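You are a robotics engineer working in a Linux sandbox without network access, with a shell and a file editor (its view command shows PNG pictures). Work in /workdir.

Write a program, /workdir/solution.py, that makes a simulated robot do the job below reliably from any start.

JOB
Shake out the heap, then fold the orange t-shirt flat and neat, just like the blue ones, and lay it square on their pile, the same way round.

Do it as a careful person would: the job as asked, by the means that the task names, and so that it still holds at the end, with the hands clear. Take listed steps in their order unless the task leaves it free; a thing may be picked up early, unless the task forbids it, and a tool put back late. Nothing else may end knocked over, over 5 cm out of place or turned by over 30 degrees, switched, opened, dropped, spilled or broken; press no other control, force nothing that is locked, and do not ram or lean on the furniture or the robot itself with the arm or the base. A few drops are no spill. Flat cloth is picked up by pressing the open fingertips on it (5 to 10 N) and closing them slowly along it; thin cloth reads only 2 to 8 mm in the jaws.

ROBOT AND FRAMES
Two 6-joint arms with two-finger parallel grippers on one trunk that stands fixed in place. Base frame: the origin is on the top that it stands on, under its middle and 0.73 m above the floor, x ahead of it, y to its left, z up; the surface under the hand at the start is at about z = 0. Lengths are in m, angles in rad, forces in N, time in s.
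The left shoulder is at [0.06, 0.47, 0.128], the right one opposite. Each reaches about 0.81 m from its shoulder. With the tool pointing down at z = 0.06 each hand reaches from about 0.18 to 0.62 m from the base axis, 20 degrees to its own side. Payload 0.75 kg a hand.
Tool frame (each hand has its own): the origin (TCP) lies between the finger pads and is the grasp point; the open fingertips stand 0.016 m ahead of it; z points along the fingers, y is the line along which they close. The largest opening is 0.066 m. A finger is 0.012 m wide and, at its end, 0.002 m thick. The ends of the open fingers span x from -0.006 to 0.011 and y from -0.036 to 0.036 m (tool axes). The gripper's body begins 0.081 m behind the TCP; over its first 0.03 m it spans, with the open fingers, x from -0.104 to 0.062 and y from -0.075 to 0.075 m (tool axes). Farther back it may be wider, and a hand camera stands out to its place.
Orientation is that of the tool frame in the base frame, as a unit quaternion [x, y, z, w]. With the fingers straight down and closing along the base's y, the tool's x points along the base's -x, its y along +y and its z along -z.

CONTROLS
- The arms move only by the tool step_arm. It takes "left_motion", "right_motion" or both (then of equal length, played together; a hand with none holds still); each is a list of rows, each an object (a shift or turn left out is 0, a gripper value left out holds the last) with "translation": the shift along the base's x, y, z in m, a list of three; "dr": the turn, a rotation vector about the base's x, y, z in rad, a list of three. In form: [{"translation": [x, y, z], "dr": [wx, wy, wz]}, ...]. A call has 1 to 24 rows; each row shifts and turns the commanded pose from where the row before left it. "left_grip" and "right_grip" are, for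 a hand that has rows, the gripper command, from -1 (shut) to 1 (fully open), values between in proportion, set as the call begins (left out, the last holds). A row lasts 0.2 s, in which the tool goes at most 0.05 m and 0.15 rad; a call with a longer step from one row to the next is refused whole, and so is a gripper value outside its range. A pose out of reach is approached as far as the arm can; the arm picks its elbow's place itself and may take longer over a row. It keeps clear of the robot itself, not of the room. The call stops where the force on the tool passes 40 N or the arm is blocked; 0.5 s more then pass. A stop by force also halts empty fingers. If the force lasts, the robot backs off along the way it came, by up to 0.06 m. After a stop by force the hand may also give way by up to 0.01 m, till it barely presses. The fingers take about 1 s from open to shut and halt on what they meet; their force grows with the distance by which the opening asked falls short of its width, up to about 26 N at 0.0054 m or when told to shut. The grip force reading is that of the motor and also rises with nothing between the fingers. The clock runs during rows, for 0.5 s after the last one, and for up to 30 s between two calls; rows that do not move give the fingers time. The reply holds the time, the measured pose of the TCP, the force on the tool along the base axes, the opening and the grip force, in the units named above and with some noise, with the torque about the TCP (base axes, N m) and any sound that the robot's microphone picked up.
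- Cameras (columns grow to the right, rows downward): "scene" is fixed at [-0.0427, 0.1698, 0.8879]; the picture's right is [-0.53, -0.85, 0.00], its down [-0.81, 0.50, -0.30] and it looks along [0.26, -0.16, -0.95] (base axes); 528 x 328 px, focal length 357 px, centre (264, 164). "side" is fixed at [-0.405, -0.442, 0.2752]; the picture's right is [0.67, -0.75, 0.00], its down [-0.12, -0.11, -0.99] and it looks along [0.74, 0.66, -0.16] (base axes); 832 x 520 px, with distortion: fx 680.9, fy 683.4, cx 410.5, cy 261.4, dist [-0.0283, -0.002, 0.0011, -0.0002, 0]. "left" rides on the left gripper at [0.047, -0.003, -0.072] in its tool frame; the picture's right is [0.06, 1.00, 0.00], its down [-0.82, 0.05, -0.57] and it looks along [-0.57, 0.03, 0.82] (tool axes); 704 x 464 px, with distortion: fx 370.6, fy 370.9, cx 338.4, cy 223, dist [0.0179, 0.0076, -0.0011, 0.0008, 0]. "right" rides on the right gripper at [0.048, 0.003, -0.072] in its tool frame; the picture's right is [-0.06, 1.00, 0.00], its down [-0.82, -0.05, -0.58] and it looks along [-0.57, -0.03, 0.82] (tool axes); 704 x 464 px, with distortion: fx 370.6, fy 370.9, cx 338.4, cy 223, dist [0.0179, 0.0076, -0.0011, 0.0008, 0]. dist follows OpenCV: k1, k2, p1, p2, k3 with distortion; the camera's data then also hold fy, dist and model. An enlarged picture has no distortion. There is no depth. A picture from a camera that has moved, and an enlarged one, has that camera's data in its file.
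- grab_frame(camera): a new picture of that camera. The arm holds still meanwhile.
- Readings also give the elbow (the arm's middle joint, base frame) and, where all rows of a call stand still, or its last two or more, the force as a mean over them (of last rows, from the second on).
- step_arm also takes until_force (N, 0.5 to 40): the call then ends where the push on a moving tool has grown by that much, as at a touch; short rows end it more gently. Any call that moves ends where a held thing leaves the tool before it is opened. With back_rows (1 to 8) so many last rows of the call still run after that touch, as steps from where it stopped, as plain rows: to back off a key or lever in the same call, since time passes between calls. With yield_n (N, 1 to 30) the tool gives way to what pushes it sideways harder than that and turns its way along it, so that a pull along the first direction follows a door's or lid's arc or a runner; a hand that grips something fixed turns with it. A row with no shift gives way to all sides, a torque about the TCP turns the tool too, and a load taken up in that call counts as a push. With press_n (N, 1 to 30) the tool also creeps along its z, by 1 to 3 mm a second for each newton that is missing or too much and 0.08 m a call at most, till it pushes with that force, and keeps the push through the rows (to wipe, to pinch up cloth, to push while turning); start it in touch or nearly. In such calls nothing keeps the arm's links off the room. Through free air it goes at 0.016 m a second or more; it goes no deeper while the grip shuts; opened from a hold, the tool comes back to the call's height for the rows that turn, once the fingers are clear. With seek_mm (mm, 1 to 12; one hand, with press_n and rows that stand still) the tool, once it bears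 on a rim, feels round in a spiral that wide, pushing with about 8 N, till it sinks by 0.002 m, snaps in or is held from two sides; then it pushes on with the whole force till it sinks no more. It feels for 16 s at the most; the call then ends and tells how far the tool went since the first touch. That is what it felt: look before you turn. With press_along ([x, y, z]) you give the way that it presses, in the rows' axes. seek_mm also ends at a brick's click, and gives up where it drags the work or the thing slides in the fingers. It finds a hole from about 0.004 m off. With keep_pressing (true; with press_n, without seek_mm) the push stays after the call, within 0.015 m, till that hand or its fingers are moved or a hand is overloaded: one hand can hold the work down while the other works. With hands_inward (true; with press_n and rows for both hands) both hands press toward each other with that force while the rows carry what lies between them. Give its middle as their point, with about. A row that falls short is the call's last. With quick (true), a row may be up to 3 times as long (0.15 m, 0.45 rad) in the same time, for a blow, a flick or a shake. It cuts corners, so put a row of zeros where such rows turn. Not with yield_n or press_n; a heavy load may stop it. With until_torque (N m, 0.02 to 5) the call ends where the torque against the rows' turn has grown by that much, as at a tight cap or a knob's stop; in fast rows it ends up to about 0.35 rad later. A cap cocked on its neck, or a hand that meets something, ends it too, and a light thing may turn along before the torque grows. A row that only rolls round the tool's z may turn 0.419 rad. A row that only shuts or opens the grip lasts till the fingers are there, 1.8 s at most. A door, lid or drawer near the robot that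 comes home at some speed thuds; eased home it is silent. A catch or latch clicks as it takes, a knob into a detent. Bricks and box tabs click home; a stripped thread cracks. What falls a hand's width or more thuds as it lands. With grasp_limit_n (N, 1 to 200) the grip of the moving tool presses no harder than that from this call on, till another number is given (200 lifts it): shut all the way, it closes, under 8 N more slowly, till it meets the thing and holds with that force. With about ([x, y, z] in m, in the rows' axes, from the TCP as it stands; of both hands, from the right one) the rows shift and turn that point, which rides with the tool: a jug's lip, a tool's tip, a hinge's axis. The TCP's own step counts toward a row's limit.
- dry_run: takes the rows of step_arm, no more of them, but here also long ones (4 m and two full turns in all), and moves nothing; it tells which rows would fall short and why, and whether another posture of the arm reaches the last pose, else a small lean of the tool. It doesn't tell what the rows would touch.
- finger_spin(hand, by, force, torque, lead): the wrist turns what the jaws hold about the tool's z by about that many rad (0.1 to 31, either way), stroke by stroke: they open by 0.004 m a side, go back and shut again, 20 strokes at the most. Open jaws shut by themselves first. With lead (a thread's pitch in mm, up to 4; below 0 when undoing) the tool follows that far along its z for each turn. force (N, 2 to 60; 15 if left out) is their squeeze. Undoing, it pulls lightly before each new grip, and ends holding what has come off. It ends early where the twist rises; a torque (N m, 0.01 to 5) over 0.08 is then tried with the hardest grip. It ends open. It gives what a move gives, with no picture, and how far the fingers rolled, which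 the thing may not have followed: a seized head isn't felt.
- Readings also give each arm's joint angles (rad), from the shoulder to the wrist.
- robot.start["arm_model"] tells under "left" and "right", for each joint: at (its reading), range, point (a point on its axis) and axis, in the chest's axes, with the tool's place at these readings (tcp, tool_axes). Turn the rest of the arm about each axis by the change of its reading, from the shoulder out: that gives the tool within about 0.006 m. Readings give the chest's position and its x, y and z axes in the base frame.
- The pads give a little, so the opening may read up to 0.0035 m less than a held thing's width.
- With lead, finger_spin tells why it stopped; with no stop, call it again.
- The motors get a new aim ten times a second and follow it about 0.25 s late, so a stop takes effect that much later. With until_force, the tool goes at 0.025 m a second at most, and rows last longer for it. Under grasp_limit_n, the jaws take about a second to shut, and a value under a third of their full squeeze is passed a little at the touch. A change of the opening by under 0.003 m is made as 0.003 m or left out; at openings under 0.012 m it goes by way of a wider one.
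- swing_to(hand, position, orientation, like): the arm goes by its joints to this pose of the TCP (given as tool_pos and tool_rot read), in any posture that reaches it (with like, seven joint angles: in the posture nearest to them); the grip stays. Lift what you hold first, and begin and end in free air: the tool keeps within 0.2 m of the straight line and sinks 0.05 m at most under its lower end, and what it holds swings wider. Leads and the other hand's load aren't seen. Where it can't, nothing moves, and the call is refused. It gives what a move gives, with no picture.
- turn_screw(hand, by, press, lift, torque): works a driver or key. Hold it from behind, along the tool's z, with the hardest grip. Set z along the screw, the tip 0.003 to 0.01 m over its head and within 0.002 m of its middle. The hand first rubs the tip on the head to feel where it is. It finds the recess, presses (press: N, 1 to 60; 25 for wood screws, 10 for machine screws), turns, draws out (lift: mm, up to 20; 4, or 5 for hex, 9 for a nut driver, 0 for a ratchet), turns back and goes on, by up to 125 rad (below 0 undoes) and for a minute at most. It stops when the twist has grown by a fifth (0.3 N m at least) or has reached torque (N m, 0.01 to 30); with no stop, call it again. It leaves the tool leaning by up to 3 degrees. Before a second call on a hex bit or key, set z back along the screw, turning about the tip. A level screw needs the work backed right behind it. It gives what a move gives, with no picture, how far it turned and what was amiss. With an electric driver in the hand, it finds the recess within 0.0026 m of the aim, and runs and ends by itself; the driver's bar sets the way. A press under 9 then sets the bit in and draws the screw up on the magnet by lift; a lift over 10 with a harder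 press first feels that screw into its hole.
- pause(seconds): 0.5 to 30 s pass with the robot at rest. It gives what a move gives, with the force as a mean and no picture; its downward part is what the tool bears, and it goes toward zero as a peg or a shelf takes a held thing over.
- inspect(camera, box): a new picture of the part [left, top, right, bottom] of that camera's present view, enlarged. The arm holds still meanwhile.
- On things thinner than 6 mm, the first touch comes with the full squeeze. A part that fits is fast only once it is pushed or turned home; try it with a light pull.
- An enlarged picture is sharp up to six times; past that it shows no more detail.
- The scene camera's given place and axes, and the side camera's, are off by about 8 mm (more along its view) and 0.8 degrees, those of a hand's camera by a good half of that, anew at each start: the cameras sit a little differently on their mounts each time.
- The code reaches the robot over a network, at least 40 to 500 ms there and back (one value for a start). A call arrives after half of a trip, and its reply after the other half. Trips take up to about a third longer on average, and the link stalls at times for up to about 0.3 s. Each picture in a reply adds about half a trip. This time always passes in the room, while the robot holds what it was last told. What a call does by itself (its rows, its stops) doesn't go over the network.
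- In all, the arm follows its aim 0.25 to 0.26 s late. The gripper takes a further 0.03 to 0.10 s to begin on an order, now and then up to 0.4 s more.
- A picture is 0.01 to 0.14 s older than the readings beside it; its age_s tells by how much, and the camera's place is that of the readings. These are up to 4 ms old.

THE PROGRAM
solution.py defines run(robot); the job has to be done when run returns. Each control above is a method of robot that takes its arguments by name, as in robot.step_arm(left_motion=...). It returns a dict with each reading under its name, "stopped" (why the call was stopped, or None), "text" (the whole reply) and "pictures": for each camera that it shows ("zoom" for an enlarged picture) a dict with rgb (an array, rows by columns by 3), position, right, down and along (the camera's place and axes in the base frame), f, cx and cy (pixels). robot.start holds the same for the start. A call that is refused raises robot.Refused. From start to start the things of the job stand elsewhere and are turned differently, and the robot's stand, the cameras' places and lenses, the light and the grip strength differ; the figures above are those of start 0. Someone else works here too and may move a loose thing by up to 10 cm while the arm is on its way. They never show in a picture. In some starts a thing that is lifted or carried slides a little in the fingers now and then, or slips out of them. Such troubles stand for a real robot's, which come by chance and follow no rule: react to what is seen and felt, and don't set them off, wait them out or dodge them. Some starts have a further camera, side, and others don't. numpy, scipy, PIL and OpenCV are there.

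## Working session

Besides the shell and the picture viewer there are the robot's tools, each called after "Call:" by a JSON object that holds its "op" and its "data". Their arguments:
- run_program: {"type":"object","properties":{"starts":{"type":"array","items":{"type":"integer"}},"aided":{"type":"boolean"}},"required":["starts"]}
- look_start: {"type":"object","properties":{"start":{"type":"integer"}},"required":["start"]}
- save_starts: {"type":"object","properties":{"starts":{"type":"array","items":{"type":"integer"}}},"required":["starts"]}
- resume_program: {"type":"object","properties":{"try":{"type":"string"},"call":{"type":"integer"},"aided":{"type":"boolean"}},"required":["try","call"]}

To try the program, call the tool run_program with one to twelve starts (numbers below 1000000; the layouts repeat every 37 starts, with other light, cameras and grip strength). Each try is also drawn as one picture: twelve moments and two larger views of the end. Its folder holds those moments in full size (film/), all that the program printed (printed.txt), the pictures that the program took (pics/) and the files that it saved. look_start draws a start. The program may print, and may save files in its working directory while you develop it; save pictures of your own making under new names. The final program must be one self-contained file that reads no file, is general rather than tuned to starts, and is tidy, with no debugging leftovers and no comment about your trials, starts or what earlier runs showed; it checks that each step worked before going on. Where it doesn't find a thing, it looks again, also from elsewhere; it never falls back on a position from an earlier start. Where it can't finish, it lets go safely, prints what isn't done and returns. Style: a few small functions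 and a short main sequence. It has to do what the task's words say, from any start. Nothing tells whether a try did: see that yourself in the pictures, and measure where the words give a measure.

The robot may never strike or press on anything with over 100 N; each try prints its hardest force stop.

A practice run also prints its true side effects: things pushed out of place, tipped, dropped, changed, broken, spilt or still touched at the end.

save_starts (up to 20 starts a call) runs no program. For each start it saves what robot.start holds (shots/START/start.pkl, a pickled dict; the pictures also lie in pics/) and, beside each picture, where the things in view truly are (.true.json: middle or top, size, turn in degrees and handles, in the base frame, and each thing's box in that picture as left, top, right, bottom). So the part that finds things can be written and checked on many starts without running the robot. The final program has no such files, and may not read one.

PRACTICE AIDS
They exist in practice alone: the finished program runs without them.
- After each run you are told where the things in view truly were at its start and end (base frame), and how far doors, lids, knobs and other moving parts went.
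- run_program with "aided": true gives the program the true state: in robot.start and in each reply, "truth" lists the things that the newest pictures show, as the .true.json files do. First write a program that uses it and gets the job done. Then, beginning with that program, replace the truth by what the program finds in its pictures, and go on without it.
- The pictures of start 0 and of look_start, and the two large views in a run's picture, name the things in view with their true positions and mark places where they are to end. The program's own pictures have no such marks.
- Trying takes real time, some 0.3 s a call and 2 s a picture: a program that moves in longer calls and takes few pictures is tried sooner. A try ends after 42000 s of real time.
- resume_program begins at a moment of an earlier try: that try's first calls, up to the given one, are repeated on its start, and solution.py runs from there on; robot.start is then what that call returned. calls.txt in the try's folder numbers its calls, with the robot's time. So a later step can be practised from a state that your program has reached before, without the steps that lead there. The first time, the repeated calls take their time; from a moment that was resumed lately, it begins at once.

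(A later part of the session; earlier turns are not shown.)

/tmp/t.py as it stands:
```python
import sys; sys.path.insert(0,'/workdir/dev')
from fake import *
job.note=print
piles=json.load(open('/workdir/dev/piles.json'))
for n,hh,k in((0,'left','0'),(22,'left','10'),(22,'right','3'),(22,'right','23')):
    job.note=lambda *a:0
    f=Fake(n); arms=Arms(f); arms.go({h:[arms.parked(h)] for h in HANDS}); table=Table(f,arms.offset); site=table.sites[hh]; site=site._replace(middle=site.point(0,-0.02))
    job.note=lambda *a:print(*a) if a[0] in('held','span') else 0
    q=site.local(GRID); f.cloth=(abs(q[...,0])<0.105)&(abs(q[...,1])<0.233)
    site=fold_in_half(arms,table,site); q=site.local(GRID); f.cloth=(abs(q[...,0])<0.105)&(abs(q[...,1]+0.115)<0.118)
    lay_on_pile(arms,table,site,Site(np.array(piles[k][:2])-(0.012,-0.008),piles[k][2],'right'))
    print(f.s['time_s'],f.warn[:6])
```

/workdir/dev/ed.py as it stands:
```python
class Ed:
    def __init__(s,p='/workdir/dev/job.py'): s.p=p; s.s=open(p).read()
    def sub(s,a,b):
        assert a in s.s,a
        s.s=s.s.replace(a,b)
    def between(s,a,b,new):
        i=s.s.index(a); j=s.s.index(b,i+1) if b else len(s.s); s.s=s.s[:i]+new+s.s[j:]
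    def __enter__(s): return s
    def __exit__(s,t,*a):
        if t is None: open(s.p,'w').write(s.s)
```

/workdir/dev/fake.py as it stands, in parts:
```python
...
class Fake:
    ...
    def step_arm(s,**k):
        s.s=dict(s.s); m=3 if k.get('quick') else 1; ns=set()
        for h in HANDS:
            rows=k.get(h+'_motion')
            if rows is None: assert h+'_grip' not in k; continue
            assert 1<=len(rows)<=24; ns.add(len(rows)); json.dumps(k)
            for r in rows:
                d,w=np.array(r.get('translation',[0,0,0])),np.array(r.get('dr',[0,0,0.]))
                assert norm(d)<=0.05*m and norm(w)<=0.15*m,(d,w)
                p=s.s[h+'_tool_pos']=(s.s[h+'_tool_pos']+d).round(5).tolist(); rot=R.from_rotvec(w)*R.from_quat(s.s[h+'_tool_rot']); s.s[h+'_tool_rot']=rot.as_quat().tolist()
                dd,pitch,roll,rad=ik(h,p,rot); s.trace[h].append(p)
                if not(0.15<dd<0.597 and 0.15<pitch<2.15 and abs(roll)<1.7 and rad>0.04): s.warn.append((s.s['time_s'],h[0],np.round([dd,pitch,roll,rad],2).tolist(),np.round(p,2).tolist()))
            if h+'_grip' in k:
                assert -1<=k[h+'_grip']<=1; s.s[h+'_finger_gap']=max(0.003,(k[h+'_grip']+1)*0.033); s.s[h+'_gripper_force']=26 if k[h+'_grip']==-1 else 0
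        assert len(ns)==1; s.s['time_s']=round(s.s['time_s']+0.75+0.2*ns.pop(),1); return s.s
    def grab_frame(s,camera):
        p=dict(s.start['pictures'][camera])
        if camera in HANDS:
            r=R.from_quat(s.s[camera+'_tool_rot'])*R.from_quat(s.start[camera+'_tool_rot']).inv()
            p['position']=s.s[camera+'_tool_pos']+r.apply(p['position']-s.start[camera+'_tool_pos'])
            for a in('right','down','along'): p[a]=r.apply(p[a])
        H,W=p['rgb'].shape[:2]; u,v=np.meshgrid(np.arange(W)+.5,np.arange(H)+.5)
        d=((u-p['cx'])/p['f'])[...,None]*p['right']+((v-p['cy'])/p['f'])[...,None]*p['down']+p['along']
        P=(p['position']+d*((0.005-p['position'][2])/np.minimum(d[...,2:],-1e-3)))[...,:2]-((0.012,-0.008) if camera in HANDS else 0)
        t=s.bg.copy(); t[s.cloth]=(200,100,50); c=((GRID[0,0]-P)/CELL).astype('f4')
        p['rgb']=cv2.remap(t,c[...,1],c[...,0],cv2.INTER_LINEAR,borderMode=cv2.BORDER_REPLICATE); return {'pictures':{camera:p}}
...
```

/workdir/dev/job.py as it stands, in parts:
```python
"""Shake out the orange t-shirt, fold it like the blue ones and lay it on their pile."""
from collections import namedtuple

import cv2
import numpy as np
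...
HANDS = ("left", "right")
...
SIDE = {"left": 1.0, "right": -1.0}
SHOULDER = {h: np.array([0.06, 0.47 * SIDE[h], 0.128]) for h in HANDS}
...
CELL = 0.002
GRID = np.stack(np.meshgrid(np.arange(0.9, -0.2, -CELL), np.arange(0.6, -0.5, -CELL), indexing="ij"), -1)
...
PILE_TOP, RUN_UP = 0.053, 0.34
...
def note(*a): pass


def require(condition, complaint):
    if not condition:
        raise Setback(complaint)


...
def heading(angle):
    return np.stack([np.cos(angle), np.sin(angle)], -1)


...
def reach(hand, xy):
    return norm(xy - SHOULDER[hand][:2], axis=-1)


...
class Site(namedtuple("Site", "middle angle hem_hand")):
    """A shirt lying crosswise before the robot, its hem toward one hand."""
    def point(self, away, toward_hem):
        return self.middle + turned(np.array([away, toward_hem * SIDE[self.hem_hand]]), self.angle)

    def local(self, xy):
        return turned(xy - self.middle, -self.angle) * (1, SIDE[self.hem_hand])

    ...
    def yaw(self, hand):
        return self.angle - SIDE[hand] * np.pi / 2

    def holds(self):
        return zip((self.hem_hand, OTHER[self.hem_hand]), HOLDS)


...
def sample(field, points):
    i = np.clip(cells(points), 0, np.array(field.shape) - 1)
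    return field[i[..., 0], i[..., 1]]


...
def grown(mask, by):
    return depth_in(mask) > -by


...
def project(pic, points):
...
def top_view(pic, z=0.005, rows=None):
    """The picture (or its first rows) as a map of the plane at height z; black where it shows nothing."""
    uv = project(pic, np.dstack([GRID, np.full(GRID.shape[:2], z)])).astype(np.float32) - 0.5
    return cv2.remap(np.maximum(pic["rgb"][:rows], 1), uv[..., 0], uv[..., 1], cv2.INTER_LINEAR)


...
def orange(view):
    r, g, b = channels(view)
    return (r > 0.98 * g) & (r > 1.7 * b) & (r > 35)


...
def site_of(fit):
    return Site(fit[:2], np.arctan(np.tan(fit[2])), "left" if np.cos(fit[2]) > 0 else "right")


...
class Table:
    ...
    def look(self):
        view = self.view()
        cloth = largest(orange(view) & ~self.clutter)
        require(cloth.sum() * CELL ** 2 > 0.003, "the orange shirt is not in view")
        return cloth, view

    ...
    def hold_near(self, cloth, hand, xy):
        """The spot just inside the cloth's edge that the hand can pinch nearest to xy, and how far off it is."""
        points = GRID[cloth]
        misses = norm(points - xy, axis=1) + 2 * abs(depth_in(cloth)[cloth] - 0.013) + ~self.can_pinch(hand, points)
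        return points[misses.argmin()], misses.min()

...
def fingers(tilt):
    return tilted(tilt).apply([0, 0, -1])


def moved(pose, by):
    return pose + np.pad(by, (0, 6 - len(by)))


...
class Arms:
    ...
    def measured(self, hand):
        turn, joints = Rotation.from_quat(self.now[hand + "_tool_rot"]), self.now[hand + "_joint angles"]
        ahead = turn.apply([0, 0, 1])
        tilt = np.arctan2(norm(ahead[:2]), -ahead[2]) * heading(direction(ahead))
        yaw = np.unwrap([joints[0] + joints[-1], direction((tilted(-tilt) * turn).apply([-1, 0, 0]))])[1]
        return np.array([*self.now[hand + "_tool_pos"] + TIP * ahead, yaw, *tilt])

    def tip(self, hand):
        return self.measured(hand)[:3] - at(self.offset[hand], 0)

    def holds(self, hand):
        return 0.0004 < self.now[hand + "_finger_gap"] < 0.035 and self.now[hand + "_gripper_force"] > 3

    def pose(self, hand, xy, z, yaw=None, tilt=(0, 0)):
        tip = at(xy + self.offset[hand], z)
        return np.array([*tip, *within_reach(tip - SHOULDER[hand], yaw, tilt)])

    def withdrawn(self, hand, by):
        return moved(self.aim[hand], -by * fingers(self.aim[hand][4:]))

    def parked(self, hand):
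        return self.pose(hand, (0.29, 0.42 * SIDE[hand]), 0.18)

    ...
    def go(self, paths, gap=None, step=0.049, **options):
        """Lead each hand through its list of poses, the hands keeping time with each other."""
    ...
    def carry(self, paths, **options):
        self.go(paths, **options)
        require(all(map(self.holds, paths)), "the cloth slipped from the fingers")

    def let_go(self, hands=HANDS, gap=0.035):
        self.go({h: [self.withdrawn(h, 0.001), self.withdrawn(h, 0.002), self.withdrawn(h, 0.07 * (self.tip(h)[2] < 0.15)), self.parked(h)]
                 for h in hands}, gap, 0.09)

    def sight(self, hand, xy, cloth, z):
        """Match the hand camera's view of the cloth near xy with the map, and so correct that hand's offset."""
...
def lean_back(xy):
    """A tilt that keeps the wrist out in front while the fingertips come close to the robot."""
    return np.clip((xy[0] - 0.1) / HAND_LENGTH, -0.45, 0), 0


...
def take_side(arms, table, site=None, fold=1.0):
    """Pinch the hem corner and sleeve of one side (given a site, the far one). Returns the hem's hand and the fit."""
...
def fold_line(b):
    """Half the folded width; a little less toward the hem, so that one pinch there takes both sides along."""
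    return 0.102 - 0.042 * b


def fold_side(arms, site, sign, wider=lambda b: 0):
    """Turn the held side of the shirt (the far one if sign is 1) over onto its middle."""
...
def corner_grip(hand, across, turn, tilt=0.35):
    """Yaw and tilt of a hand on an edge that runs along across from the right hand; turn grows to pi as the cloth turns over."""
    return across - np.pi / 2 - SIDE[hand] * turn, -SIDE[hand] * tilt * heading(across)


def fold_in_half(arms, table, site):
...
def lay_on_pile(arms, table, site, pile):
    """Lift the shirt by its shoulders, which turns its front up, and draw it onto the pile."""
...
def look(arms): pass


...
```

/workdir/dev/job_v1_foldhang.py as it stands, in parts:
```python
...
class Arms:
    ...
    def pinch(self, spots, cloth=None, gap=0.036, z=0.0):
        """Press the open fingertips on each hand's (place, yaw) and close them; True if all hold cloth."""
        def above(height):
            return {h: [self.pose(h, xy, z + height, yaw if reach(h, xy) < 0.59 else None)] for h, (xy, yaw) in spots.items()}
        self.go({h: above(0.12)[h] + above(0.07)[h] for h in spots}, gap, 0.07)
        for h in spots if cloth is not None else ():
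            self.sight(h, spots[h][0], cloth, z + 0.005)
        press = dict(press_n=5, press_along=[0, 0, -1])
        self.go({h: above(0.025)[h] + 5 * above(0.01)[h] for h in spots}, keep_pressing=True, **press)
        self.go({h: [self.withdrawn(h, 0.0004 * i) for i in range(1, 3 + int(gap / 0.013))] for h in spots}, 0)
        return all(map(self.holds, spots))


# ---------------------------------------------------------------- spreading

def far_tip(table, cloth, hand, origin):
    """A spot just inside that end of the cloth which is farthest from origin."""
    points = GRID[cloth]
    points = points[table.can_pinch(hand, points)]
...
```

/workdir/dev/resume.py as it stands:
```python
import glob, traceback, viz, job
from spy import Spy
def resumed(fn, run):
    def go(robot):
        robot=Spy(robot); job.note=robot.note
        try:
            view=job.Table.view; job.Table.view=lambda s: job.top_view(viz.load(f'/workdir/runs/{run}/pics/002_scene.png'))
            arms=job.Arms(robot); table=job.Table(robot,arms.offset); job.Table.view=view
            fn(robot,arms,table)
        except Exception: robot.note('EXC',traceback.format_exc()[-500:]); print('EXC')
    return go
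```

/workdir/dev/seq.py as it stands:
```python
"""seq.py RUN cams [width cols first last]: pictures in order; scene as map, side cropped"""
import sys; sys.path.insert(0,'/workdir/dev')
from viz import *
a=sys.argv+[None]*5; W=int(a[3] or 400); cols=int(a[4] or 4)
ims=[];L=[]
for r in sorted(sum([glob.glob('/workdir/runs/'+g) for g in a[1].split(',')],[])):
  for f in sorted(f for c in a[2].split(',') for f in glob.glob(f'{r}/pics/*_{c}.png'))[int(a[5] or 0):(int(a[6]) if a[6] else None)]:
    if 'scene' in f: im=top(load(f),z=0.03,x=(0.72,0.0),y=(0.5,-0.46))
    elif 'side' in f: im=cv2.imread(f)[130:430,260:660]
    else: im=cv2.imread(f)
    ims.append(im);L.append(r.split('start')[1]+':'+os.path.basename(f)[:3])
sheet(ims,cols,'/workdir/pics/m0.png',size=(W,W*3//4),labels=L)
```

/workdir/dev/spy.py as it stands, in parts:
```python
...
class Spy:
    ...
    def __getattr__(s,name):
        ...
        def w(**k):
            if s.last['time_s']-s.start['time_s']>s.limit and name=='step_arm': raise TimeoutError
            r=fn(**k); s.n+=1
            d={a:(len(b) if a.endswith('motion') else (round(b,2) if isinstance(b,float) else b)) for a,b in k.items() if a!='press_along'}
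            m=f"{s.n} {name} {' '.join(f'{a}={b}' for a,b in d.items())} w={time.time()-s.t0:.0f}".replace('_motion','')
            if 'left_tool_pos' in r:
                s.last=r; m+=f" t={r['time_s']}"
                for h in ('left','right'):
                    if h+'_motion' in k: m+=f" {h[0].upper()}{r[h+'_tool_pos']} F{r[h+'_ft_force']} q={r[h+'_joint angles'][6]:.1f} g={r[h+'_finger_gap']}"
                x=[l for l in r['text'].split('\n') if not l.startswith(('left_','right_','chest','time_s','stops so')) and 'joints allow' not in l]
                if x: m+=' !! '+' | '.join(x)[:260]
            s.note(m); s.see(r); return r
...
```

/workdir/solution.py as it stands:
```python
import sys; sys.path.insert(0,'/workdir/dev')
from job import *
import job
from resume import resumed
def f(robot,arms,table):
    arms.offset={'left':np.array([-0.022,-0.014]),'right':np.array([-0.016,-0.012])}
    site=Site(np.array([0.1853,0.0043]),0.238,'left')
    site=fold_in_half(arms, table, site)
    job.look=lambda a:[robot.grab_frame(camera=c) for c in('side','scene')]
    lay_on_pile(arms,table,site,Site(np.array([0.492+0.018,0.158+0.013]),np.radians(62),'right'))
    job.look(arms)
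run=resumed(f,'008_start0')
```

```bash
cd /workdir && PYTHONPATH=dev python3 - <<'E'
from ed import Ed
with Ed() as e:
    e.between("    def let_go(","    def sight",'''    def let_go(self, hands=HANDS, gap=0.035):
        paths = {h: [self.withdrawn(h, by) for by in (0.001, 0.002, 0.03)] for h in hands}
        for h, path in paths.items():
            x, y, z, yaw, *tilt = self.withdrawn(h, 0.05)
            path += [self.pose(h, (x, y) - self.offset[h], z + 0.06, yaw, tilt), self.parked(h)]
        self.go(paths, gap, 0.09)

''')
E
python3 /tmp/t.py | cut -c1-250 | grep -v held; sed -i '/job.look=lambda/d; s/^    site=fold_in_half/    job.look=lambda a:[robot.grab_frame(camera=c) for c in("side","scene")]\n&/' solution.py
```

```text
span 0.09234375177968708 short [0. 0.]
49.6 []
span 0.09281917045519404 short [0.0279 0.0535]
63.6 [(9.0, 'r', [0.57, 0.13, 0.03, 0.57], [0.27, 0.25, 0.06]), (54.5, 'r', [0.57, 0.1, -0.0, 0.57], [0.41, 0.2, 0.1]), (59.2, 'l', [0.6, 1.7, -0.3, 0.57], [0.63, 0.37, 0.12])]
span 0.09238073374675163 short [0.0062 0.012 ]
46.4 [(9.0, 'l', [0.57, 0.15, -0.06, 0.57], [0.25, -0.26, 0.06]), (31.4, 'r', [0.58, 0.14, -0.0, 0.54], [0.55, 0.08, 0.31]), (34.5, 'r', [0.57, 0.14, -0.0, 0.54], [0.55, 0.08, 0.28]), (34.5, 'r', [0.57, 0.15, -0.0, 0.55], [0.55, 0.08, 0.26]), (34.5, 
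span 0.09238073374675163 short [0. 0.]
42.2 [(9.0, 'l', [0.57, 0.15, -0.06, 0.57], [0.25, -0.26, 0.06]), (31.4, 'r', [0.6, 0.38, 0.08, 0.56], [0.59, 0.08, 0.31]), (31.4, 'r', [0.61, 0.44, -0.0, 0.57], [0.6, 0.08, 0.31]), (34.5, 'r', [0.6, 0.35, -0.0, 0.58], [0.6, 0.08, 0.28]), (34.5, 'r',
```

Call:
{"op": "resume_program", "data": {"try": "009_start0", "call": 45, "aided": true}}

```text
start 0: the program ran to its end; ended at 133 s after 8 calls; force stops 0; side effects: gl tee is still touched; picture: runs/014_start0/film.png
truly, at the start (base frame, m): orange t-shirt middle [0.138, -0.108, 0.036], its own corners (two of the hem, then the upper outer ends) [[0.186, -0.167, 0.002], [0.117, -0.121, 0.002], [0.201, -0.022, 0.001], [0.121, -0.205, 0.001]], the middle of its top edge [0.114, -0.001, 0.001], 17% lying open; folded blue t-shirt middle [0.492, 0.158, 0.043], turned 62.0 degrees; folded blue t-shirt middle [0.481, 0.166, 0.022], turned 59.0 degrees; guest laundry board middle [0.498, 0.161, 0.007], turned 60.0 degrees
truly, at the end (base frame, m): orange t-shirt middle [0.162, 0.015, 0.008], its own corners (two of the hem, then the upper outer ends) [[0.036, 0.229, 0.011], [0.139, 0.219, 0.021], [0.179, -0.096, 0.037], [0.209, -0.083, 0.005]], the middle of its top edge [0.228, -0.194, 0.002], 55% lying open; folded blue t-shirt middle [0.481, 0.166, 0.022], turned 59.0 degrees; folded blue t-shirt middle [0.492, 0.158, 0.043], turned 62.0 degrees; guest laundry board middle [0.498, 0.161, 0.007], turned 60.0 degrees; airer winch crank middle [-0.155, 0.127, 0.426], turned to 0.0 degrees (shut 0.0, open 1440.0)
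truly, parts that move: airer winch crank turns from 0 (shut) to 1440 (open) degrees: 0 at the start, 0 to 0 on the way, 0 at the end
EXC
```

```bash
cd /workdir && dev/lg 014_start0; rm -f pics/m0.png; python3 dev/seq.py '014*' scene,side 400 4 -8
```

```text
box Site(middle=array([0.1848,0.0148]),angle=(0.278),hem_hand='left') 0.210 0.469
2   t=117.7 L[0.0175,0.1975,0.0964] F[0.9,-0.6,4.5] q=2.8 g=0.035 R[0.1854,0.1773,0.0748] F[0.6,-0.7,3.8] q=-0.1 g=0.0353
sight left [0.046 0.212] [-0.024  0.   ] 0.006
sight right [0.196 0.236] [-0.008 -0.01 ] 0.049
5  press_n=5 keep_pressing=True t=124.8 L[0.0212,0.2072,0.0237] F[-0.8,-1.7,4.5] q=-0.6 g=0.035 R[0.1896,0.1986,0.03] F[-4.4,-16.4,9.8] q=-0.1 g=0.035
6  press_n=5 keep_pressing=True t=129.3 L[0.0264,0.2077,0.0207] F[2.1,-8.9,14.3] q=-3.1 g=0.0357 R[0.1871,0.2142,0.0297] F[-5.7,-18.7,10.4] q=-0.1 g=0.0347 !! left hand out of reach,approached as far as the arm can: row 18 (row 18: joint 6 at its end (1 is at 
7  t=131.5 L[0.0244,0.2144,0.0191] F[0.4,-2.0,-0.7] q=-3.1 g=0.0031 R[0.1905,0.2132,0.0258] F[0.0,-0.5,6.3] q=-0.1 g=0.0022
held {'left': array([-0.073 , 0.2293]),'right': array([0.0724,0.2072])} pull 0.009
8  t=132.7 L[0.0244,0.2144,0.0191] F[-0.7,-2.5,-0.2] q=-3.1 g=0.0031 R[0.1894,0.2135,0.026] F[5.3,19.0,6.2] q=-0.2 g=0.0022 !! left hand out of reach,approached as far as the arm can: row 1 (row 1: joint 6 at its end (1 is at the shoulder); short by 0.018 m an
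EXC options)
    ~~~~~~~~~^^^^^^^^^^^^^^^^^^^^^^^^^^^^^^^^^^^^^^^^^^^^^^^^^^^^^^^^^^^^^^^^^^^^^^^^^^^^^^^^^^^^^^^^^^^^^^^^^^
  File "/workdir/dev/job.py",line 371,in call
    require(all(norm((ends[h] - self.aim[h])[:2]) < 0.03 for h in ends),"an arm fell short of its aim")
    ~~~~~~~^^^^^^^^^^^^^^^^^^^^^^^^^^^^^^^^^^^^^^^^^^^^^^^^^^^^^^^^^^^^^^^^^^^^^^^^^^^^^^^^^^^^^^^^^^^^^
  File "/workdir/dev/job.py",line 37,in require
    raise Setback(complaint)
job.Setback: an arm fell short of its aim
```

View /workdir/pics/m0.png

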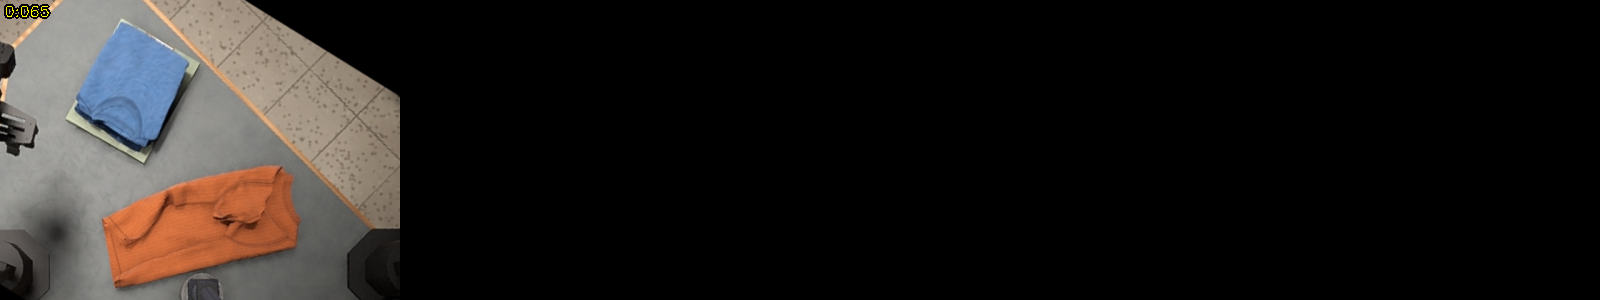

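```bash
cd /workdir && PYTHONPATH=dev python3 - <<'E'
from ed import Ed
with Ed() as e:
    e.sub("joints[0] + joints[-1]","SIDE[hand] * (joints[-1] - joints[0])")
with Ed('dev/fake.py') as e:
    e.sub("s.trace[h].append(p)","s.trace[h].append(p); s.roll(h,p,rot)")
    e.sub("    def grab_frame",'''    def roll(s,h,p,r):
        w=np.array(p)-r.apply([0,0,0.2])-SHOULDER[h]; b=np.arctan2(w[1],w[0])
        f=np.arctan2(np.hypot(*w[:2]),w[2])+np.arccos(min(1,norm(w)/0.606)); a,pitch,c=(R.from_euler('ZY',[b,f]).inv()*r).as_euler('ZYZ')
        if pitch<0.1 or abs(a)>2.5: c+=a
        q=np.unwrap([s.s[h+'_joint angles'][6],-SIDE[h]*c])[1]; s.s[h+'_joint angles']=[-SIDE[h]*b,0,0,0,0,0,q]
        if abs(q)>2.97: s.warn.append((s.s['time_s'],h[0],'ROLL',round(q,2)))
    def grab_frame''')
    e.sub("0.15<dd<0.597 and 0.15<pitch<2.15 and abs(roll)<1.7","0.15<dd<0.602 and pitch<2.15 and (abs(roll)<1.7 and pitch>0.15 or abs(np.sin(roll))*pitch<0.03)")
E
python3 /tmp/t.py | cut -c1-350 | grep -v held
```

```text
span 0.09234375177968708 short [0. 0.]
39.6 []
span 0.09275884341015007 short [0.0279 0.0535]
44.0 []
span 0.09237723855353923 short [0.0062 0.012 ]
46.2 []
span 0.09237723855353923 short [0. 0.]
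41.9 [(31.9, 'r', [0.61, 0.44, -0.0, 0.57], [0.6, 0.08, 0.31]), (35.0, 'r', [0.6, 0.35, -0.0, 0.58], [0.6, 0.08, 0.28])]
```

Call:
{"op": "resume_program", "data": {"try": "009_start0", "call": 45, "aided": true}}

```text
start 0: the program ran to its end; ended at 145 s after 16 calls; force stops 0; side effects: none; picture: runs/015_start0/film.png
truly, at the start (base frame, m): orange t-shirt middle [0.138, -0.108, 0.036], its own corners (two of the hem, then the upper outer ends) [[0.186, -0.167, 0.002], [0.117, -0.121, 0.002], [0.201, -0.022, 0.001], [0.121, -0.205, 0.001]], the middle of its top edge [0.114, -0.001, 0.001], 17% lying open; folded blue t-shirt middle [0.492, 0.158, 0.043], turned 62.0 degrees; folded blue t-shirt middle [0.481, 0.166, 0.022], turned 59.0 degrees; guest laundry board middle [0.498, 0.161, 0.007], turned 60.0 degrees
truly, at the end (base frame, m): orange t-shirt middle [0.197, -0.082, 0.013], its own corners (two of the hem, then the upper outer ends) [[0.152, -0.178, 0.02], [0.297, -0.143, 0.014], [0.183, -0.123, 0.032], [0.216, -0.11, 0.005]], the middle of its top edge [0.223, -0.219, 0.002], 32% lying open; folded blue t-shirt middle [0.492, 0.158, 0.043], turned 62.0 degrees; guest laundry board middle [0.498, 0.161, 0.007], turned 60.0 degrees; folded blue t-shirt middle [0.481, 0.166, 0.022], turned 59.0 degrees
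truly, parts that move: airer winch crank turns from 0 (shut) to 1440 (open) degrees: 0 at the start, 0 to 0 on the way, 0 at the end
EXC
```

```bash
cd /workdir && dev/lg 015_start0; rm -f pics/m0.png; python3 dev/seq.py '015*' scene,side 400 4 -8
```

```text
box Site(middle=array([0.1848,0.0148]),angle=(0.278),hem_hand='left') 0.210 0.469
2   t=117.7 L[0.0175,0.1975,0.0964] F[0.9,-0.6,4.5] q=2.8 g=0.035 R[0.1854,0.1773,0.0748] F[0.6,-0.7,3.8] q=-0.1 g=0.0353
sight left [0.046 0.212] [-0.024  0.   ] 0.006
sight right [0.196 0.236] [-0.008 -0.01 ] 0.049
5  press_n=5 keep_pressing=True t=121.4 L[0.0236,0.2138,0.0191] F[-1.7,-1.4,5.4] q=2.8 g=0.035 R[0.1925,0.2153,0.0286] F[-1.8,-10.4,10.6] q=-0.1 g=0.035
6  t=123.5 L[0.0243,0.2134,0.0179] F[1.9,1.0,3.7] q=2.8 g=0.0025 R[0.1927,0.2142,0.0243] F[3.7,8.8,7.5] q=-0.1 g=0.0022
held {'left': array([-0.0736, 0.2283]),'right': array([0.0749,0.2075])} pull 0.009
7  t=129.3 L[0.1394,-0.1698,0.0318] F[-1.5,17.9,1.3] q=1.5 g=0.0025 R[0.302,-0.1524,0.0316] F[4.9,6.2,0.9] q=-2.8 g=0.0022
10   t=135.6 L[0.2684,0.4219,0.1925] F[-1.5,0.0,-5.7] q=-0.0 g=0.0353 R[0.2872,-0.4281,0.1877] F[8.4,2.5,4.5] q=-0.0 g=0.0353
box Site(middle=array([ 0.2222,-0.0801]),angle=(0.068),hem_hand='left') 0.237 0.243
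12   t=139.2 L[0.3037,-0.1172,0.0754] F[1.6,-2.8,4.4] q=-0.1 g=0.0465 R[0.0967,-0.1829,0.084] F[0.0,1.6,5.3] q=2.8 g=0.0462
sight left [ 0.312 -0.16 ] [ 0.004 -0.032] 0.034
sight right [ 0.126 -0.17 ] [-0.024 -0.026] 0.023
15  press_n=5 keep_pressing=True t=142.0 L[0.3238,-0.1708,0.0401] F[-5.3,8.1,6.6] q=0.1 g=0.0462 R[0.098,-0.1971,0.0368] F[0.9,1.1,5.8] q=2.9 g=0.0462 !! left hand out of reach,approached as far as the arm can: row 2 (row 2: the arm is stretched; short by 0.01
16  t=144.5 L[0.3239,-0.1713,0.0403] F[-8.0,12.1,3.2] q=0.1 g=0.0 R[0.0982,-0.1978,0.0329] F[1.0,-0.6,1.8] q=2.9 g=0.0
EXC 0.158+0.013]),np.radians(62),'right'))
    ~~~~~~~~~~~^^^^^^^^^^^^^^^^^^^^^^^^^^^^^^^^^^^^^^^^^^^^^^^^^^^^^^^^^^^^^^^^^^^^^^^^^^^^^^^^^^
  File "/workdir/dev/job.py",line 652,in lay_on_pile
    require(arms.pinch(spots,cloth,0.046),"the folded shirt could not be picked up")
    ~~~~~~~^^^^^^^^^^^^^^^^^^^^^^^^^^^^^^^^^^^^^^^^^^^^^^^^^^^^^^^^^^^^^^^^^^^^^^^^^^^^
  File "/workdir/dev/job.py",line 37,in require
    raise Setback(complaint)
job.Setback: the folded shirt could not be picked up
```

View /workdir/pics/m0.png

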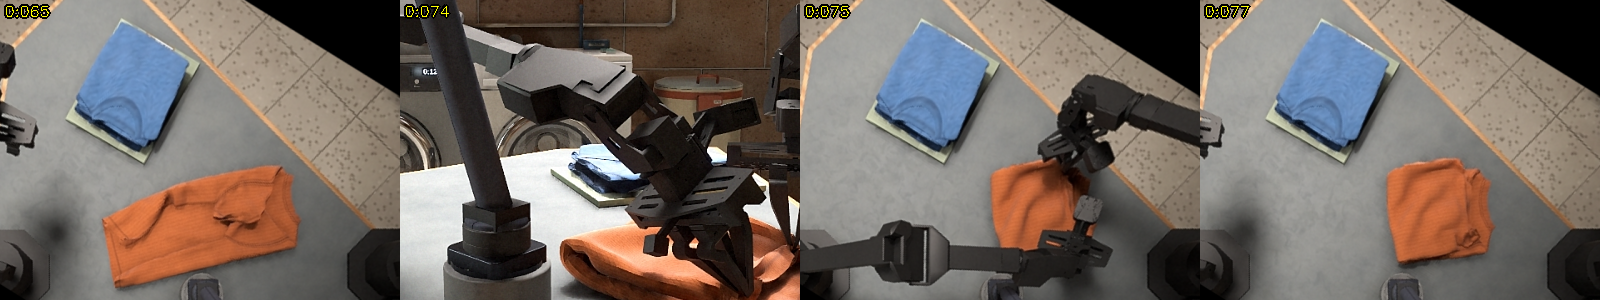

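```bash
cd /workdir && rm -f pics/m0.png; python3 dev/seq.py '015*' left,right 400 4 -4
```

```text
(no output)
```

View /workdir/pics/m0.png

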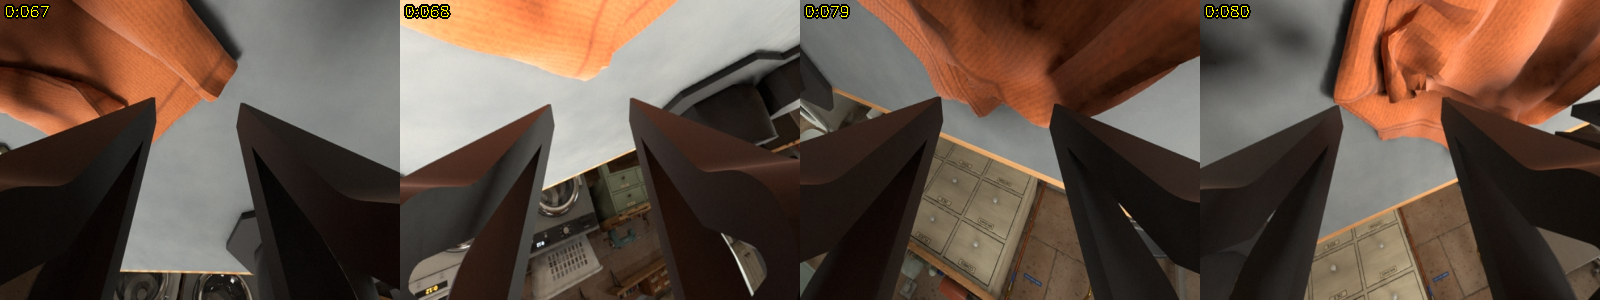

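```bash
cd /workdir && PYTHONPATH=dev python3 - <<'E'
from ed import Ed
with Ed() as e:
    e.between("    def sight(","# ---------------------------------------------------------------- spreading",'''    def sight(self, hand, xy, cloth, radius=0.09):
        """Match the hand camera's view of the cloth near xy with the map, and so correct that hand's offset."""
        pic = self.robot.grab_frame(camera=hand)["pictures"][hand]
        above_fingers = int(project(pic, self.measured(hand)[:3])[1] - 0.11 * pic["f"])
        found = orange(top_view(pic))
        known = (found | grown(top_view(pic, rows=above_fingers).any(2), -0.003)) & (norm(GRID - xy - self.offset[hand], axis=2) < radius)
        require(found[known].sum() > 30, "the cloth is not where it was seen")
        steps = np.arange(-0.04, 0.041, CELL)
        shifts = np.stack(np.meshgrid(steps, steps), -1).reshape(-1, 2)
        wrong = (sample(cloth, GRID[known][::3] - shifts[:, None]) != found[known][::3]).mean(1)
        best = np.argmin(wrong + 30 * np.sum((shifts - self.offset[hand]) ** 2, 1))
        note("sight", hand, xy.round(3), shifts[best].round(3), round(wrong[best], 3))
        require(wrong[best] < 0.2, "the cloth is not where it was seen")
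        self.offset[hand] = shifts[best]

    def over(self, hand, spot, z, back=0.0):
        xy, yaw, *tilt = spot
        pose = self.pose(hand, xy, z, yaw if reach(hand, xy) < 0.59 else None, *tilt)
        return moved(pose, -back * fingers(pose[4:]))

    def hover(self, spots, gap, z=0.0):
        self.go({h: [self.over(h, s, z + up, 0.05) for up in (0.07, 0.025)] for h, s in spots.items()}, gap, 0.07)

    def pinch(self, spots, z=0.0):
        """Press the open fingertips on each hand's (place, yaw, tilt) and close them; True if all hold cloth."""
        self.go({h: [self.over(h, s, z + up) for up in [0.035] + 4 * [0.008]] for h, s in spots.items()},
                press_n=5, press_along=[0, 0, -1], keep_pressing=True)
        self.go({h: [self.withdrawn(h, 0.0004 * i) for i in range(1, 6)] for h in spots}, 0)
        return all(map(self.holds, spots))

    def take(self, spots, cloth, gap=0.036):
        self.hover(spots, gap)
        for h, (xy, *_) in spots.items():
            self.sight(h, xy, cloth)
        return self.pinch(spots)


''')
    e.sub("arms.pinch({hand: (spot, None)}, cloth, 0.04)","arms.take({hand: (spot, None)}, cloth, 0.04)")
    e.sub('''    require(any(arms.pinch({"right": (spot, None)}, gap=0.04, z=z) for z in heights), "the heap could not be picked up")
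''','''    for z in heights:
        arms.hover({"right": (spot, None)}, 0.04, z)
        if arms.pinch({"right": (spot, None)}, z):
            break
    require(arms.holds("right"), "the heap could not be picked up")
''')
    e.sub("if arms.pinch(spots, cloth):","if arms.take(spots, cloth):")
    e.sub("def hold_near(self, cloth, hand, xy):","def hold_near(self, cloth, hand, xy, depth=0.013):"); e.sub("[cloth] - 0.013)","[cloth] - depth)")
    e.between("def fold_line(","def box_of",'''def fold_side(arms, site, sign, line):
    """Turn the held side of the shirt (the far one if sign is 1) over, at the distance line from its middle."""
    paths = {}
    for (h, (held, _)), taken_up in zip(site.holds(), (0, 0.025)):
        a, b = site.local(arms.tip(h)[:2])
        start, end = abs(a), 2 * line - held + taken_up
        note("flap", h, np.round([a, b, line, end], 3))
        paths[h] = []
        for t in np.linspace(0, np.pi, 6)[1:]:
            xy = site.point(sign * np.interp(np.cos(t), (-1, 1), (end, start)), b)
            tilt = sign * max(0.19 * t, sign * lean_back(xy)[0]) * heading(site.angle)
            paths[h].append(arms.pose(h, xy, 0.016 + 0.6 * (held - line) * np.sin(t), site.yaw(h), tilt))
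    arms.carry(paths, step=0.045)
    arms.let_go()


def fold_sides(arms, table, site):
    fold_side(arms, site, -1, HALF_WIDTH)
    hem_hand, fit = take_side(arms, table, site, HALF_WIDTH)
    require(hem_hand, "the far side of the shirt could not be picked up")
    site = site_of(fit)
    fold_side(arms, site, 1, HALF_WIDTH + 0.6 * (HALF_WIDTH - fit[4]))
    return site


''')
    e.sub("PILE_TOP, RUN_UP = 0.053, 0.34","HALF_WIDTH, PILE_TOP, RUN_UP = 0.102, 0.053, 0.34")
    e.sub("site.point(a, length))[0]","site.point(a, length), 0.009)[0]")
    e.sub('require(arms.pinch(spots, cloth), "the hem','require(arms.take(spots, cloth, 0.04), "the hem')
    e.sub("(0.04 - length, b)","(0.018 - length, b)")
    e.sub("corner_grip(h, across, 0.6 + t / 2)","corner_grip(h, across, 0.6 + t / 2, 0.15 if h == near else 0.35)")
    e.between("    middle, span = site.point(0, 0.035","    span = norm(arms",'''
    def spots(inside):
        return {h: (site.point(0, 0.038 - length) + SIDE[h] * (width - inside) * heading(across), *corner_grip(h, across, 0.35, 0.2)) for h in HANDS}
    arms.hover(spots(-0.025), 0.048)
    for h, (xy, *_) in spots(0).items():
        arms.sight(h, xy + 0.045 * heading(across + np.pi / 2), abs(site.local(GRID)[..., 0]) < width, 0.04)
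    require(arms.pinch(spots(0.016)), "the folded shirt could not be picked up")
    look(arms)
''')
E
python3 /tmp/t.py | cut -c1-350 | grep -v held; python3 dev/fake.py 22l 22r | cut -c1-400
cat > solution.py <<'E'
import sys; sys.path.insert(0,'/workdir/dev')
from job import *
import job
from resume import resumed
def f(robot,arms,table):
    arms.offset.update({'left':np.array([-0.028,-0.012]),'right':np.array([-0.016,-0.014])})
    site=fold_sides(arms,table,Site(np.array([0.185,0.003]),0.244,'left'))
    site=fold_in_half(arms, table, site)
    job.look=lambda a:[robot.grab_frame(camera=c) for c in("side","scene")]
    lay_on_pile(arms,table,site,Site(np.array([0.492+0.018,0.158+0.013]),np.radians(62),'right'))
    job.look(arms)
run=resumed(f,'008_start0')
E
sed -n 33,37p runs/009_start0/calls.txt
```

```text
22l t 95.4 cpu 3 ['site left [ 0.212  0.023 -0.   ] 0.0', 'site left [0.209 0.006 0.157] 0.7'] 0 []
22r t 95.4 cpu 3 ['site right [ 0.208  0.012 -0.233] 1.3'] 0 []
33 80.3 s step_arm
34 85.4 s step_arm
35 85.8 s grab_frame
36 89.0 s step_arm
37 92.3 s step_armTraceback (most recent call last):
  File "/tmp/t.py", line 11, in <module>
    lay_on_pile(arms,table,site,Site(np.array(piles[k][:2])-(0.012,-0.008),piles[k][2],'right'))
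    ~~~~~~~~~~~^^^^^^^^^^^^^^^^^^^^^^^^^^^^^^^^^^^^^^^^^^^^^^^^^^^^^^^^^^^^^^^^^^^^^^^^^^^^^^^^^
  File "/workdir/dev/job.py", line 661, in lay_on_pile
    arms.sight(h, xy + 0.045 * heading(across + np.pi / 2), abs(site.local(GRID)[..., 0]) < width, 0.04)
    ~~~~~~~~~~^^^^^^^^^^^^^^^^^^^^^^^^^^^^^^^^^^^^^^^^^^^^^^^^^^^^^^^^^^^^^^^^^^^^^^^^^^^^^^^^^^^^^^^^^^
  File "/workdir/dev/job.py", line 405, in sight
    require(found[known].sum() > 30, "the cloth is not where it was seen")
    ~~~~~~~^^^^^^^^^^^^^^^^^^^^^^^^^^^^^^^^^^^^^^^^^^^^^^^^^^^^^^^^^^^^^^^
  File "/workdir/dev/job.py", line 37, in require
    raise Setback(complaint)
job.Setback: the cloth is not where it was seen
```

```bash
cd /workdir && PYTHONPATH=dev python3 - <<'E'
from ed import Ed
with Ed() as e:
    e.between("    def spots(inside):","    look(arms)",'''    def spots(inside, back):
        return {h: (site.point(0, back - length) + SIDE[h] * (width - inside) * heading(across), *corner_grip(h, across, 0.35, 0.2)) for h in HANDS}
    arms.hover(spots(-0.025, 0.09), 0.048, 0.01)
    for h, (xy, *_) in spots(0, 0.08).items():
        arms.sight(h, xy, abs(site.local(GRID)[..., 0]) < width, 0.04)
    require(arms.pinch(spots(0.016, 0.038)), "the folded shirt could not be picked up")
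''')
    e.sub("for up in [0.035] + 4 * [0.008]]","for up in [0.045] + 4 * [0.008]]")
E
python3 /tmp/t.py | cut -c1-350 | grep -v held
```

```text
span 0.08932813489079995 short [0. 0.]
39.9 []
span 0.08918265067192893 short [0.028  0.0535]
43.4 []
span 0.08917388131221689 short [0.0077 0.0147]
45.9 []
span 0.08917388131221689 short [0. 0.]
41.6 [(31.7, 'r', [0.61, 0.44, 0.06, 0.57], [0.6, 0.08, 0.31]), (31.7, 'r', [0.61, 0.43, -0.0, 0.58], [0.61, 0.08, 0.31]), (34.7, 'r', [0.61, 0.44, -0.0, 0.58], [0.61, 0.08, 0.28]), (34.7, 'r', [0.6, 0.36, -0.0, 0.58], [0.61, 0.08, 0.26])]
```

Call:
{"op": "resume_program", "data": {"try": "009_start0", "call": 34, "aided": true}}

```text
start 0: the program ran to its end; ended at 151 s after 29 calls; force stops 1, the hardest at 45 N; side effects: gl tee is still touched; picture: runs/016_start0/film.png
truly, at the start (base frame, m): orange t-shirt middle [0.138, -0.108, 0.036], its own corners (two of the hem, then the upper outer ends) [[0.186, -0.167, 0.002], [0.117, -0.121, 0.002], [0.201, -0.022, 0.001], [0.121, -0.205, 0.001]], the middle of its top edge [0.114, -0.001, 0.001], 17% lying open; folded blue t-shirt middle [0.492, 0.158, 0.043], turned 62.0 degrees; folded blue t-shirt middle [0.481, 0.166, 0.022], turned 59.0 degrees; guest laundry board middle [0.498, 0.161, 0.007], turned 60.0 degrees
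truly, at the end (base frame, m): orange t-shirt middle [0.188, -0.014, 0.009], its own corners (two of the hem, then the upper outer ends) [[0.068, 0.211, 0.007], [0.16, 0.201, 0.024], [0.201, -0.136, 0.029], [0.244, -0.113, 0.011]], the middle of its top edge [0.252, -0.222, 0.002], 51% lying open; folded blue t-shirt middle [0.481, 0.166, 0.022], turned 59.0 degrees; folded blue t-shirt middle [0.492, 0.158, 0.043], turned 62.0 degrees; guest laundry board middle [0.498, 0.161, 0.007], turned 60.0 degrees; airer winch crank middle [-0.155, 0.127, 0.426], turned to 0.0 degrees (shut 0.0, open 1440.0)
truly, parts that move: airer winch crank turns from 0 (shut) to 1440 (open) degrees: 0 at the start, 0 to 0 on the way, 0 at the end
EXC
```

```bash
cd /workdir && dev/lg 016_start0; rm -f pics/m0.png; python3 dev/seq.py '016*' scene,side 400 4 -11
```

```text
flap left [-0.097  0.225  0.102  0.044]
flap right [-0.213 -0.105  0.102 -0.017]
1  t=88.7 L[0.0668,0.2001,0.0315] F[-0.2,-1.2,4.1] q=-0.7 g=0.0022 R[0.213,-0.1114,0.0274] F[-7.2,-10.9,1.6] q=-1.0 g=0.0028
2   t=92.2 L[0.2551,0.4051,0.1888] F[2.4,-0.5,-4.5] q=-0.0 g=0.0353 R[0.2718,-0.4307,0.1905] F[8.7,0.9,4.2] q=-0.0 g=0.035
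fit [0.185,0.005,0.228,3.128,0.098] 0.4 area 0.136
4   t=96.1 L[0.2598,0.2359,0.0943] F[1.8,0.5,3.9] q=-0.2 g=0.0353 R[0.4368,-0.0797,0.09] F[1.7,1.5,4.3] q=-1.3 g=0.035
sight left [0.29  0.246] [-0.022 -0.02 ] 0.056
sight right [ 0.456 -0.062] [-0.018 -0.012] 0.081
7  press_n=5 keep_pressing=True t=99.4 L[0.2665,0.2267,0.0192] F[0.0,1.1,13.4] q=-0.2 g=0.0353 R[0.4368,-0.0763,0.0185] F[5.5,3.9,16.3] q=-1.3 g=0.035
8  t=106.2 L[0.2657,0.227,0.0188] F[1.7,-2.4,4.5] q=-0.2 g=0.0043 R[0.4363,-0.0764,0.0187] F[-2.7,-4.4,7.5] q=-1.3 g=0.0077
9   t=109.3 L[0.267,0.3967,0.1941] F[7.5,-3.1,0.8] q=-0.0 g=0.0353 R[0.2728,-0.4308,0.1953] F[8.3,1.7,2.3] q=-0.0 g=0.0347
fit [0.192,0.009,0.236,3.129,0.101] 0.25 area 0.137
11   t=113.1 L[0.2679,0.2343,0.0982] F[0.4,0.2,4.0] q=-0.2 g=0.0353 R[0.4399,-0.0737,0.09] F[-13.0,-15.3,-2.8] q=-1.3 g=0.0347
sight left [0.292 0.254] [-0.022 -0.02 ] 0.057
sight right [ 0.464 -0.056] [-0.016 -0.014] 0.08
14  press_n=5 keep_pressing=True t=116.4 L[0.2679,0.2337,0.0198] F[0.8,-0.9,5.5] q=-0.2 g=0.0353 R[0.4441,-0.0712,0.0187] F[9.7,10.0,16.6] q=-1.3 g=0.0344
15  t=123.2 L[0.267,0.2331,0.0186] F[-2.9,1.4,6.7] q=-0.2 g=0.0047 R[0.4441,-0.0712,0.0187] F[4.0,4.3,10.8] q=-1.3 g=0.0071
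16   t=126.5 L[0.2668,0.3954,0.193] F[6.0,-2.9,-0.5] q=0.0 g=0.0347 R[0.2736,-0.4329,0.1986] F[8.6,1.5,2.6] q=-0.0 g=0.035
fit [0.199,0.014,0.226,3.126,0.104] 0.27 area 0.138
18   t=130.3 L[0.268,0.2411,0.0964] F[1.2,0.3,4.4] q=-0.2 g=0.0347 R[0.4454,-0.0728,0.0921] F[-9.7,-11.3,-0.6] q=-1.3 g=0.035
sight left [0.292 0.26 ] [-0.022 -0.02 ] 0.064
sight right [ 0.468 -0.052] [-0.018 -0.014] 0.08
21  press_n=5 keep_pressing=True t=133.6 L[0.2682,0.2406,0.0196] F[0.0,-0.2,9.3] q=-0.2 g=0.0347 R[0.4464,-0.0691,0.0191] F[0.2,-0.7,8.1] q=-1.3 g=0.0347
22  t=135.9 L[0.2684,0.2403,0.0192] F[-1.0,0.9,5.4] q=-0.2 g=0.0034 R[0.4473,-0.0684,0.0189] F[13.4,12.5,14.1] q=-1.3 g=0.0037
flap left [0.145 0.219 0.101 0.041]
flap right [ 0.244 -0.127  0.101 -0.02 ]
23  t=139.0 L[0.1563,0.2149,0.0329] F[0.7,-1.0,3.3] q=0.7 g=0.0034 R[0.1771,-0.1323,0.0324] F[0.7,2.2,5.1] q=0.4 g=0.0037
24   t=143.6 L[0.2635,0.3994,0.1963] F[-6.4,1.1,-5.0] q=-0.0 g=0.0357 R[0.2661,-0.4368,0.1934] F[-6.6,-1.3,-5.6] q=-0.0 g=0.0347
box Site(middle=array([0.1983,0.0218]),angle=(0.266),hem_hand='left') 0.195 0.472
26   t=147.3 L[0.0274,0.2022,0.0964] F[0.4,-1.3,3.9] q=2.8 g=0.0406 R[0.1952,0.1811,0.0645] F[-2.6,-15.6,1.2] q=-0.1 g=0.0397
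sight left [0.064 0.226] [-0.026 -0.004] 0.013
sight right [0.218 0.25 ] [-0.004 -0.008] 0.091
29  press_n=5 keep_pressing=True t=150.3 L[0.0336,0.2217,0.0378] F[0.3,-0.8,-8.3] q=2.8 g=0.0406 R[0.2097,0.2238,0.026] F[5.1,17.9,-0.4] q=-0.1 g=0.0394 !! stopped in row 4 (right hand): the force on the tool passed its limit at 45 N (the readings are from aft
EXC ^^^^^^^^^^^^^^^^^^^^^^^^^^^^^^^^^^^^^^^^^^^^^^^^^^^^^^^^^^^^^^^^^^^^^^^^^^^^^^^^^^
  File "/workdir/dev/job.py",line 370,in call
    require(not self.now["stopped"],self.now["stopped"])
    ~~~~~~~^^^^^^^^^^^^^^^^^^^^^^^^^^^^^^^^^^^^^^^^^^^^^^
  File "/workdir/dev/job.py",line 37,in require
    raise Setback(complaint)
job.Setback: stopped in row 4 (right hand): the force on the tool passed its limit at 45 N (the readings are from after the stop); the commanded pose is now the measured one
```

View /workdir/pics/m0.png

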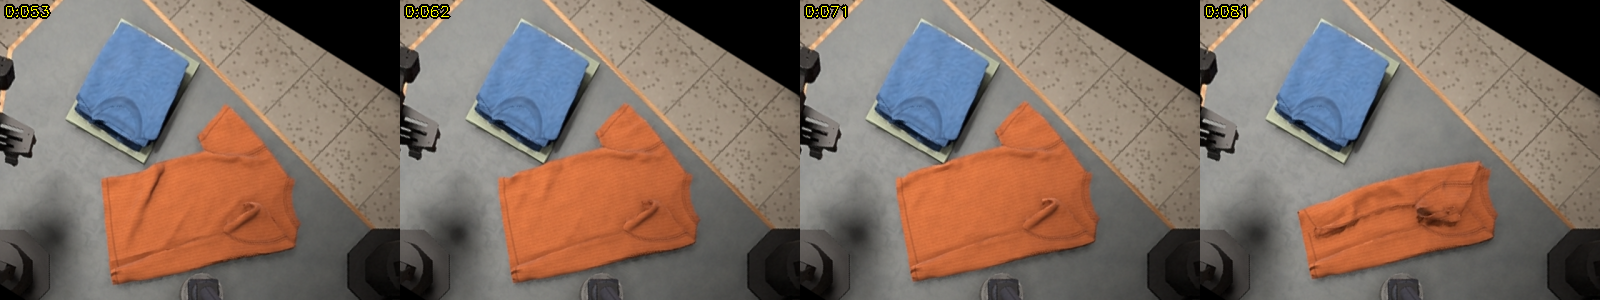

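```bash
cd /workdir && PYTHONPATH=dev python3 - <<'E'
from ed import Ed
with Ed() as e:
    e.sub('''< 0.035 and self.now[hand + "_gripper_force"] > 3''','< 0.025')
    e.between("        self.go({h: [self.over(h, s, z + up) for up in [0.045]","        return all(map(self.holds, spots))",'''        press = dict(press_n=5, press_along=[0, 0, -1])
        for slack in (0.0, 0.01):
            low = {h: z + slack + np.interp(reach(h, s[0]), (0.58, 0.72), (0.01, 0.024)) for h, s in spots.items()}
            with suppress(Setback):
                self.go({h: [self.over(h, s, low[h] + up) for up in [0.03] + 5 * [0]] for h, s in spots.items()}, **press)
                break
        for _ in range(2):
            with suppress(Setback):
                self.go({h: [self.withdrawn(h, 0.0004 * i) for i in range(1, 6)] for h in spots}, 0, **press)
                break
''')
    e.sub("from collections import namedtuple\n","from collections import namedtuple\nfrom contextlib import suppress\n")
with Ed('dev/spy.py') as e:
    e.sub('''g={r[h+'_finger_gap']}"''','''n={r[h+'_gripper_force']:.0f} g={r[h+'_finger_gap']}"''')
with Ed('solution.py') as e:
    e.sub("fold_sides(arms,table,Site(np.array([0.185,0.003]),0.244,'left'))","Site(np.array([0.199,0.014]),0.226,'left')")
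E
sed -n 57,59p runs/016_start0/calls.txt
```

```text
57 139.0 s step_arm
58 143.6 s step_arm
59 143.9 s grab_frame
```

Call:
{"op": "resume_program", "data": {"try": "016_start0", "call": 58, "aided": true}}

```text
start 0: the program ran to its end; ended at 196 s after 26 calls; force stops 0; side effects: none; picture: runs/017_start0/film.png
truly, at the start (base frame, m): orange t-shirt middle [0.138, -0.108, 0.036], its own corners (two of the hem, then the upper outer ends) [[0.186, -0.167, 0.002], [0.117, -0.121, 0.002], [0.201, -0.022, 0.001], [0.121, -0.205, 0.001]], the middle of its top edge [0.114, -0.001, 0.001], 17% lying open; folded blue t-shirt middle [0.492, 0.158, 0.043], turned 62.0 degrees; folded blue t-shirt middle [0.481, 0.166, 0.022], turned 59.0 degrees; guest laundry board middle [0.498, 0.161, 0.007], turned 60.0 degrees
truly, at the end (base frame, m): orange t-shirt middle [0.483, 0.184, 0.072], its own corners (two of the hem, then the upper outer ends) [[0.381, 0.179, 0.07], [0.483, 0.27, 0.086], [0.462, 0.179, 0.063], [0.476, 0.214, 0.072]], the middle of its top edge [0.395, 0.232, 0.054], 24% lying open; folded blue t-shirt middle [0.492, 0.158, 0.043], turned 62.0 degrees; folded blue t-shirt middle [0.481, 0.166, 0.022], turned 59.0 degrees; guest laundry board middle [0.498, 0.161, 0.007], turned 60.0 degrees
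truly, parts that move: airer winch crank turns from 0 (shut) to 1440 (open) degrees: 0 at the start, 0 to 0 on the way, 0 at the end
```

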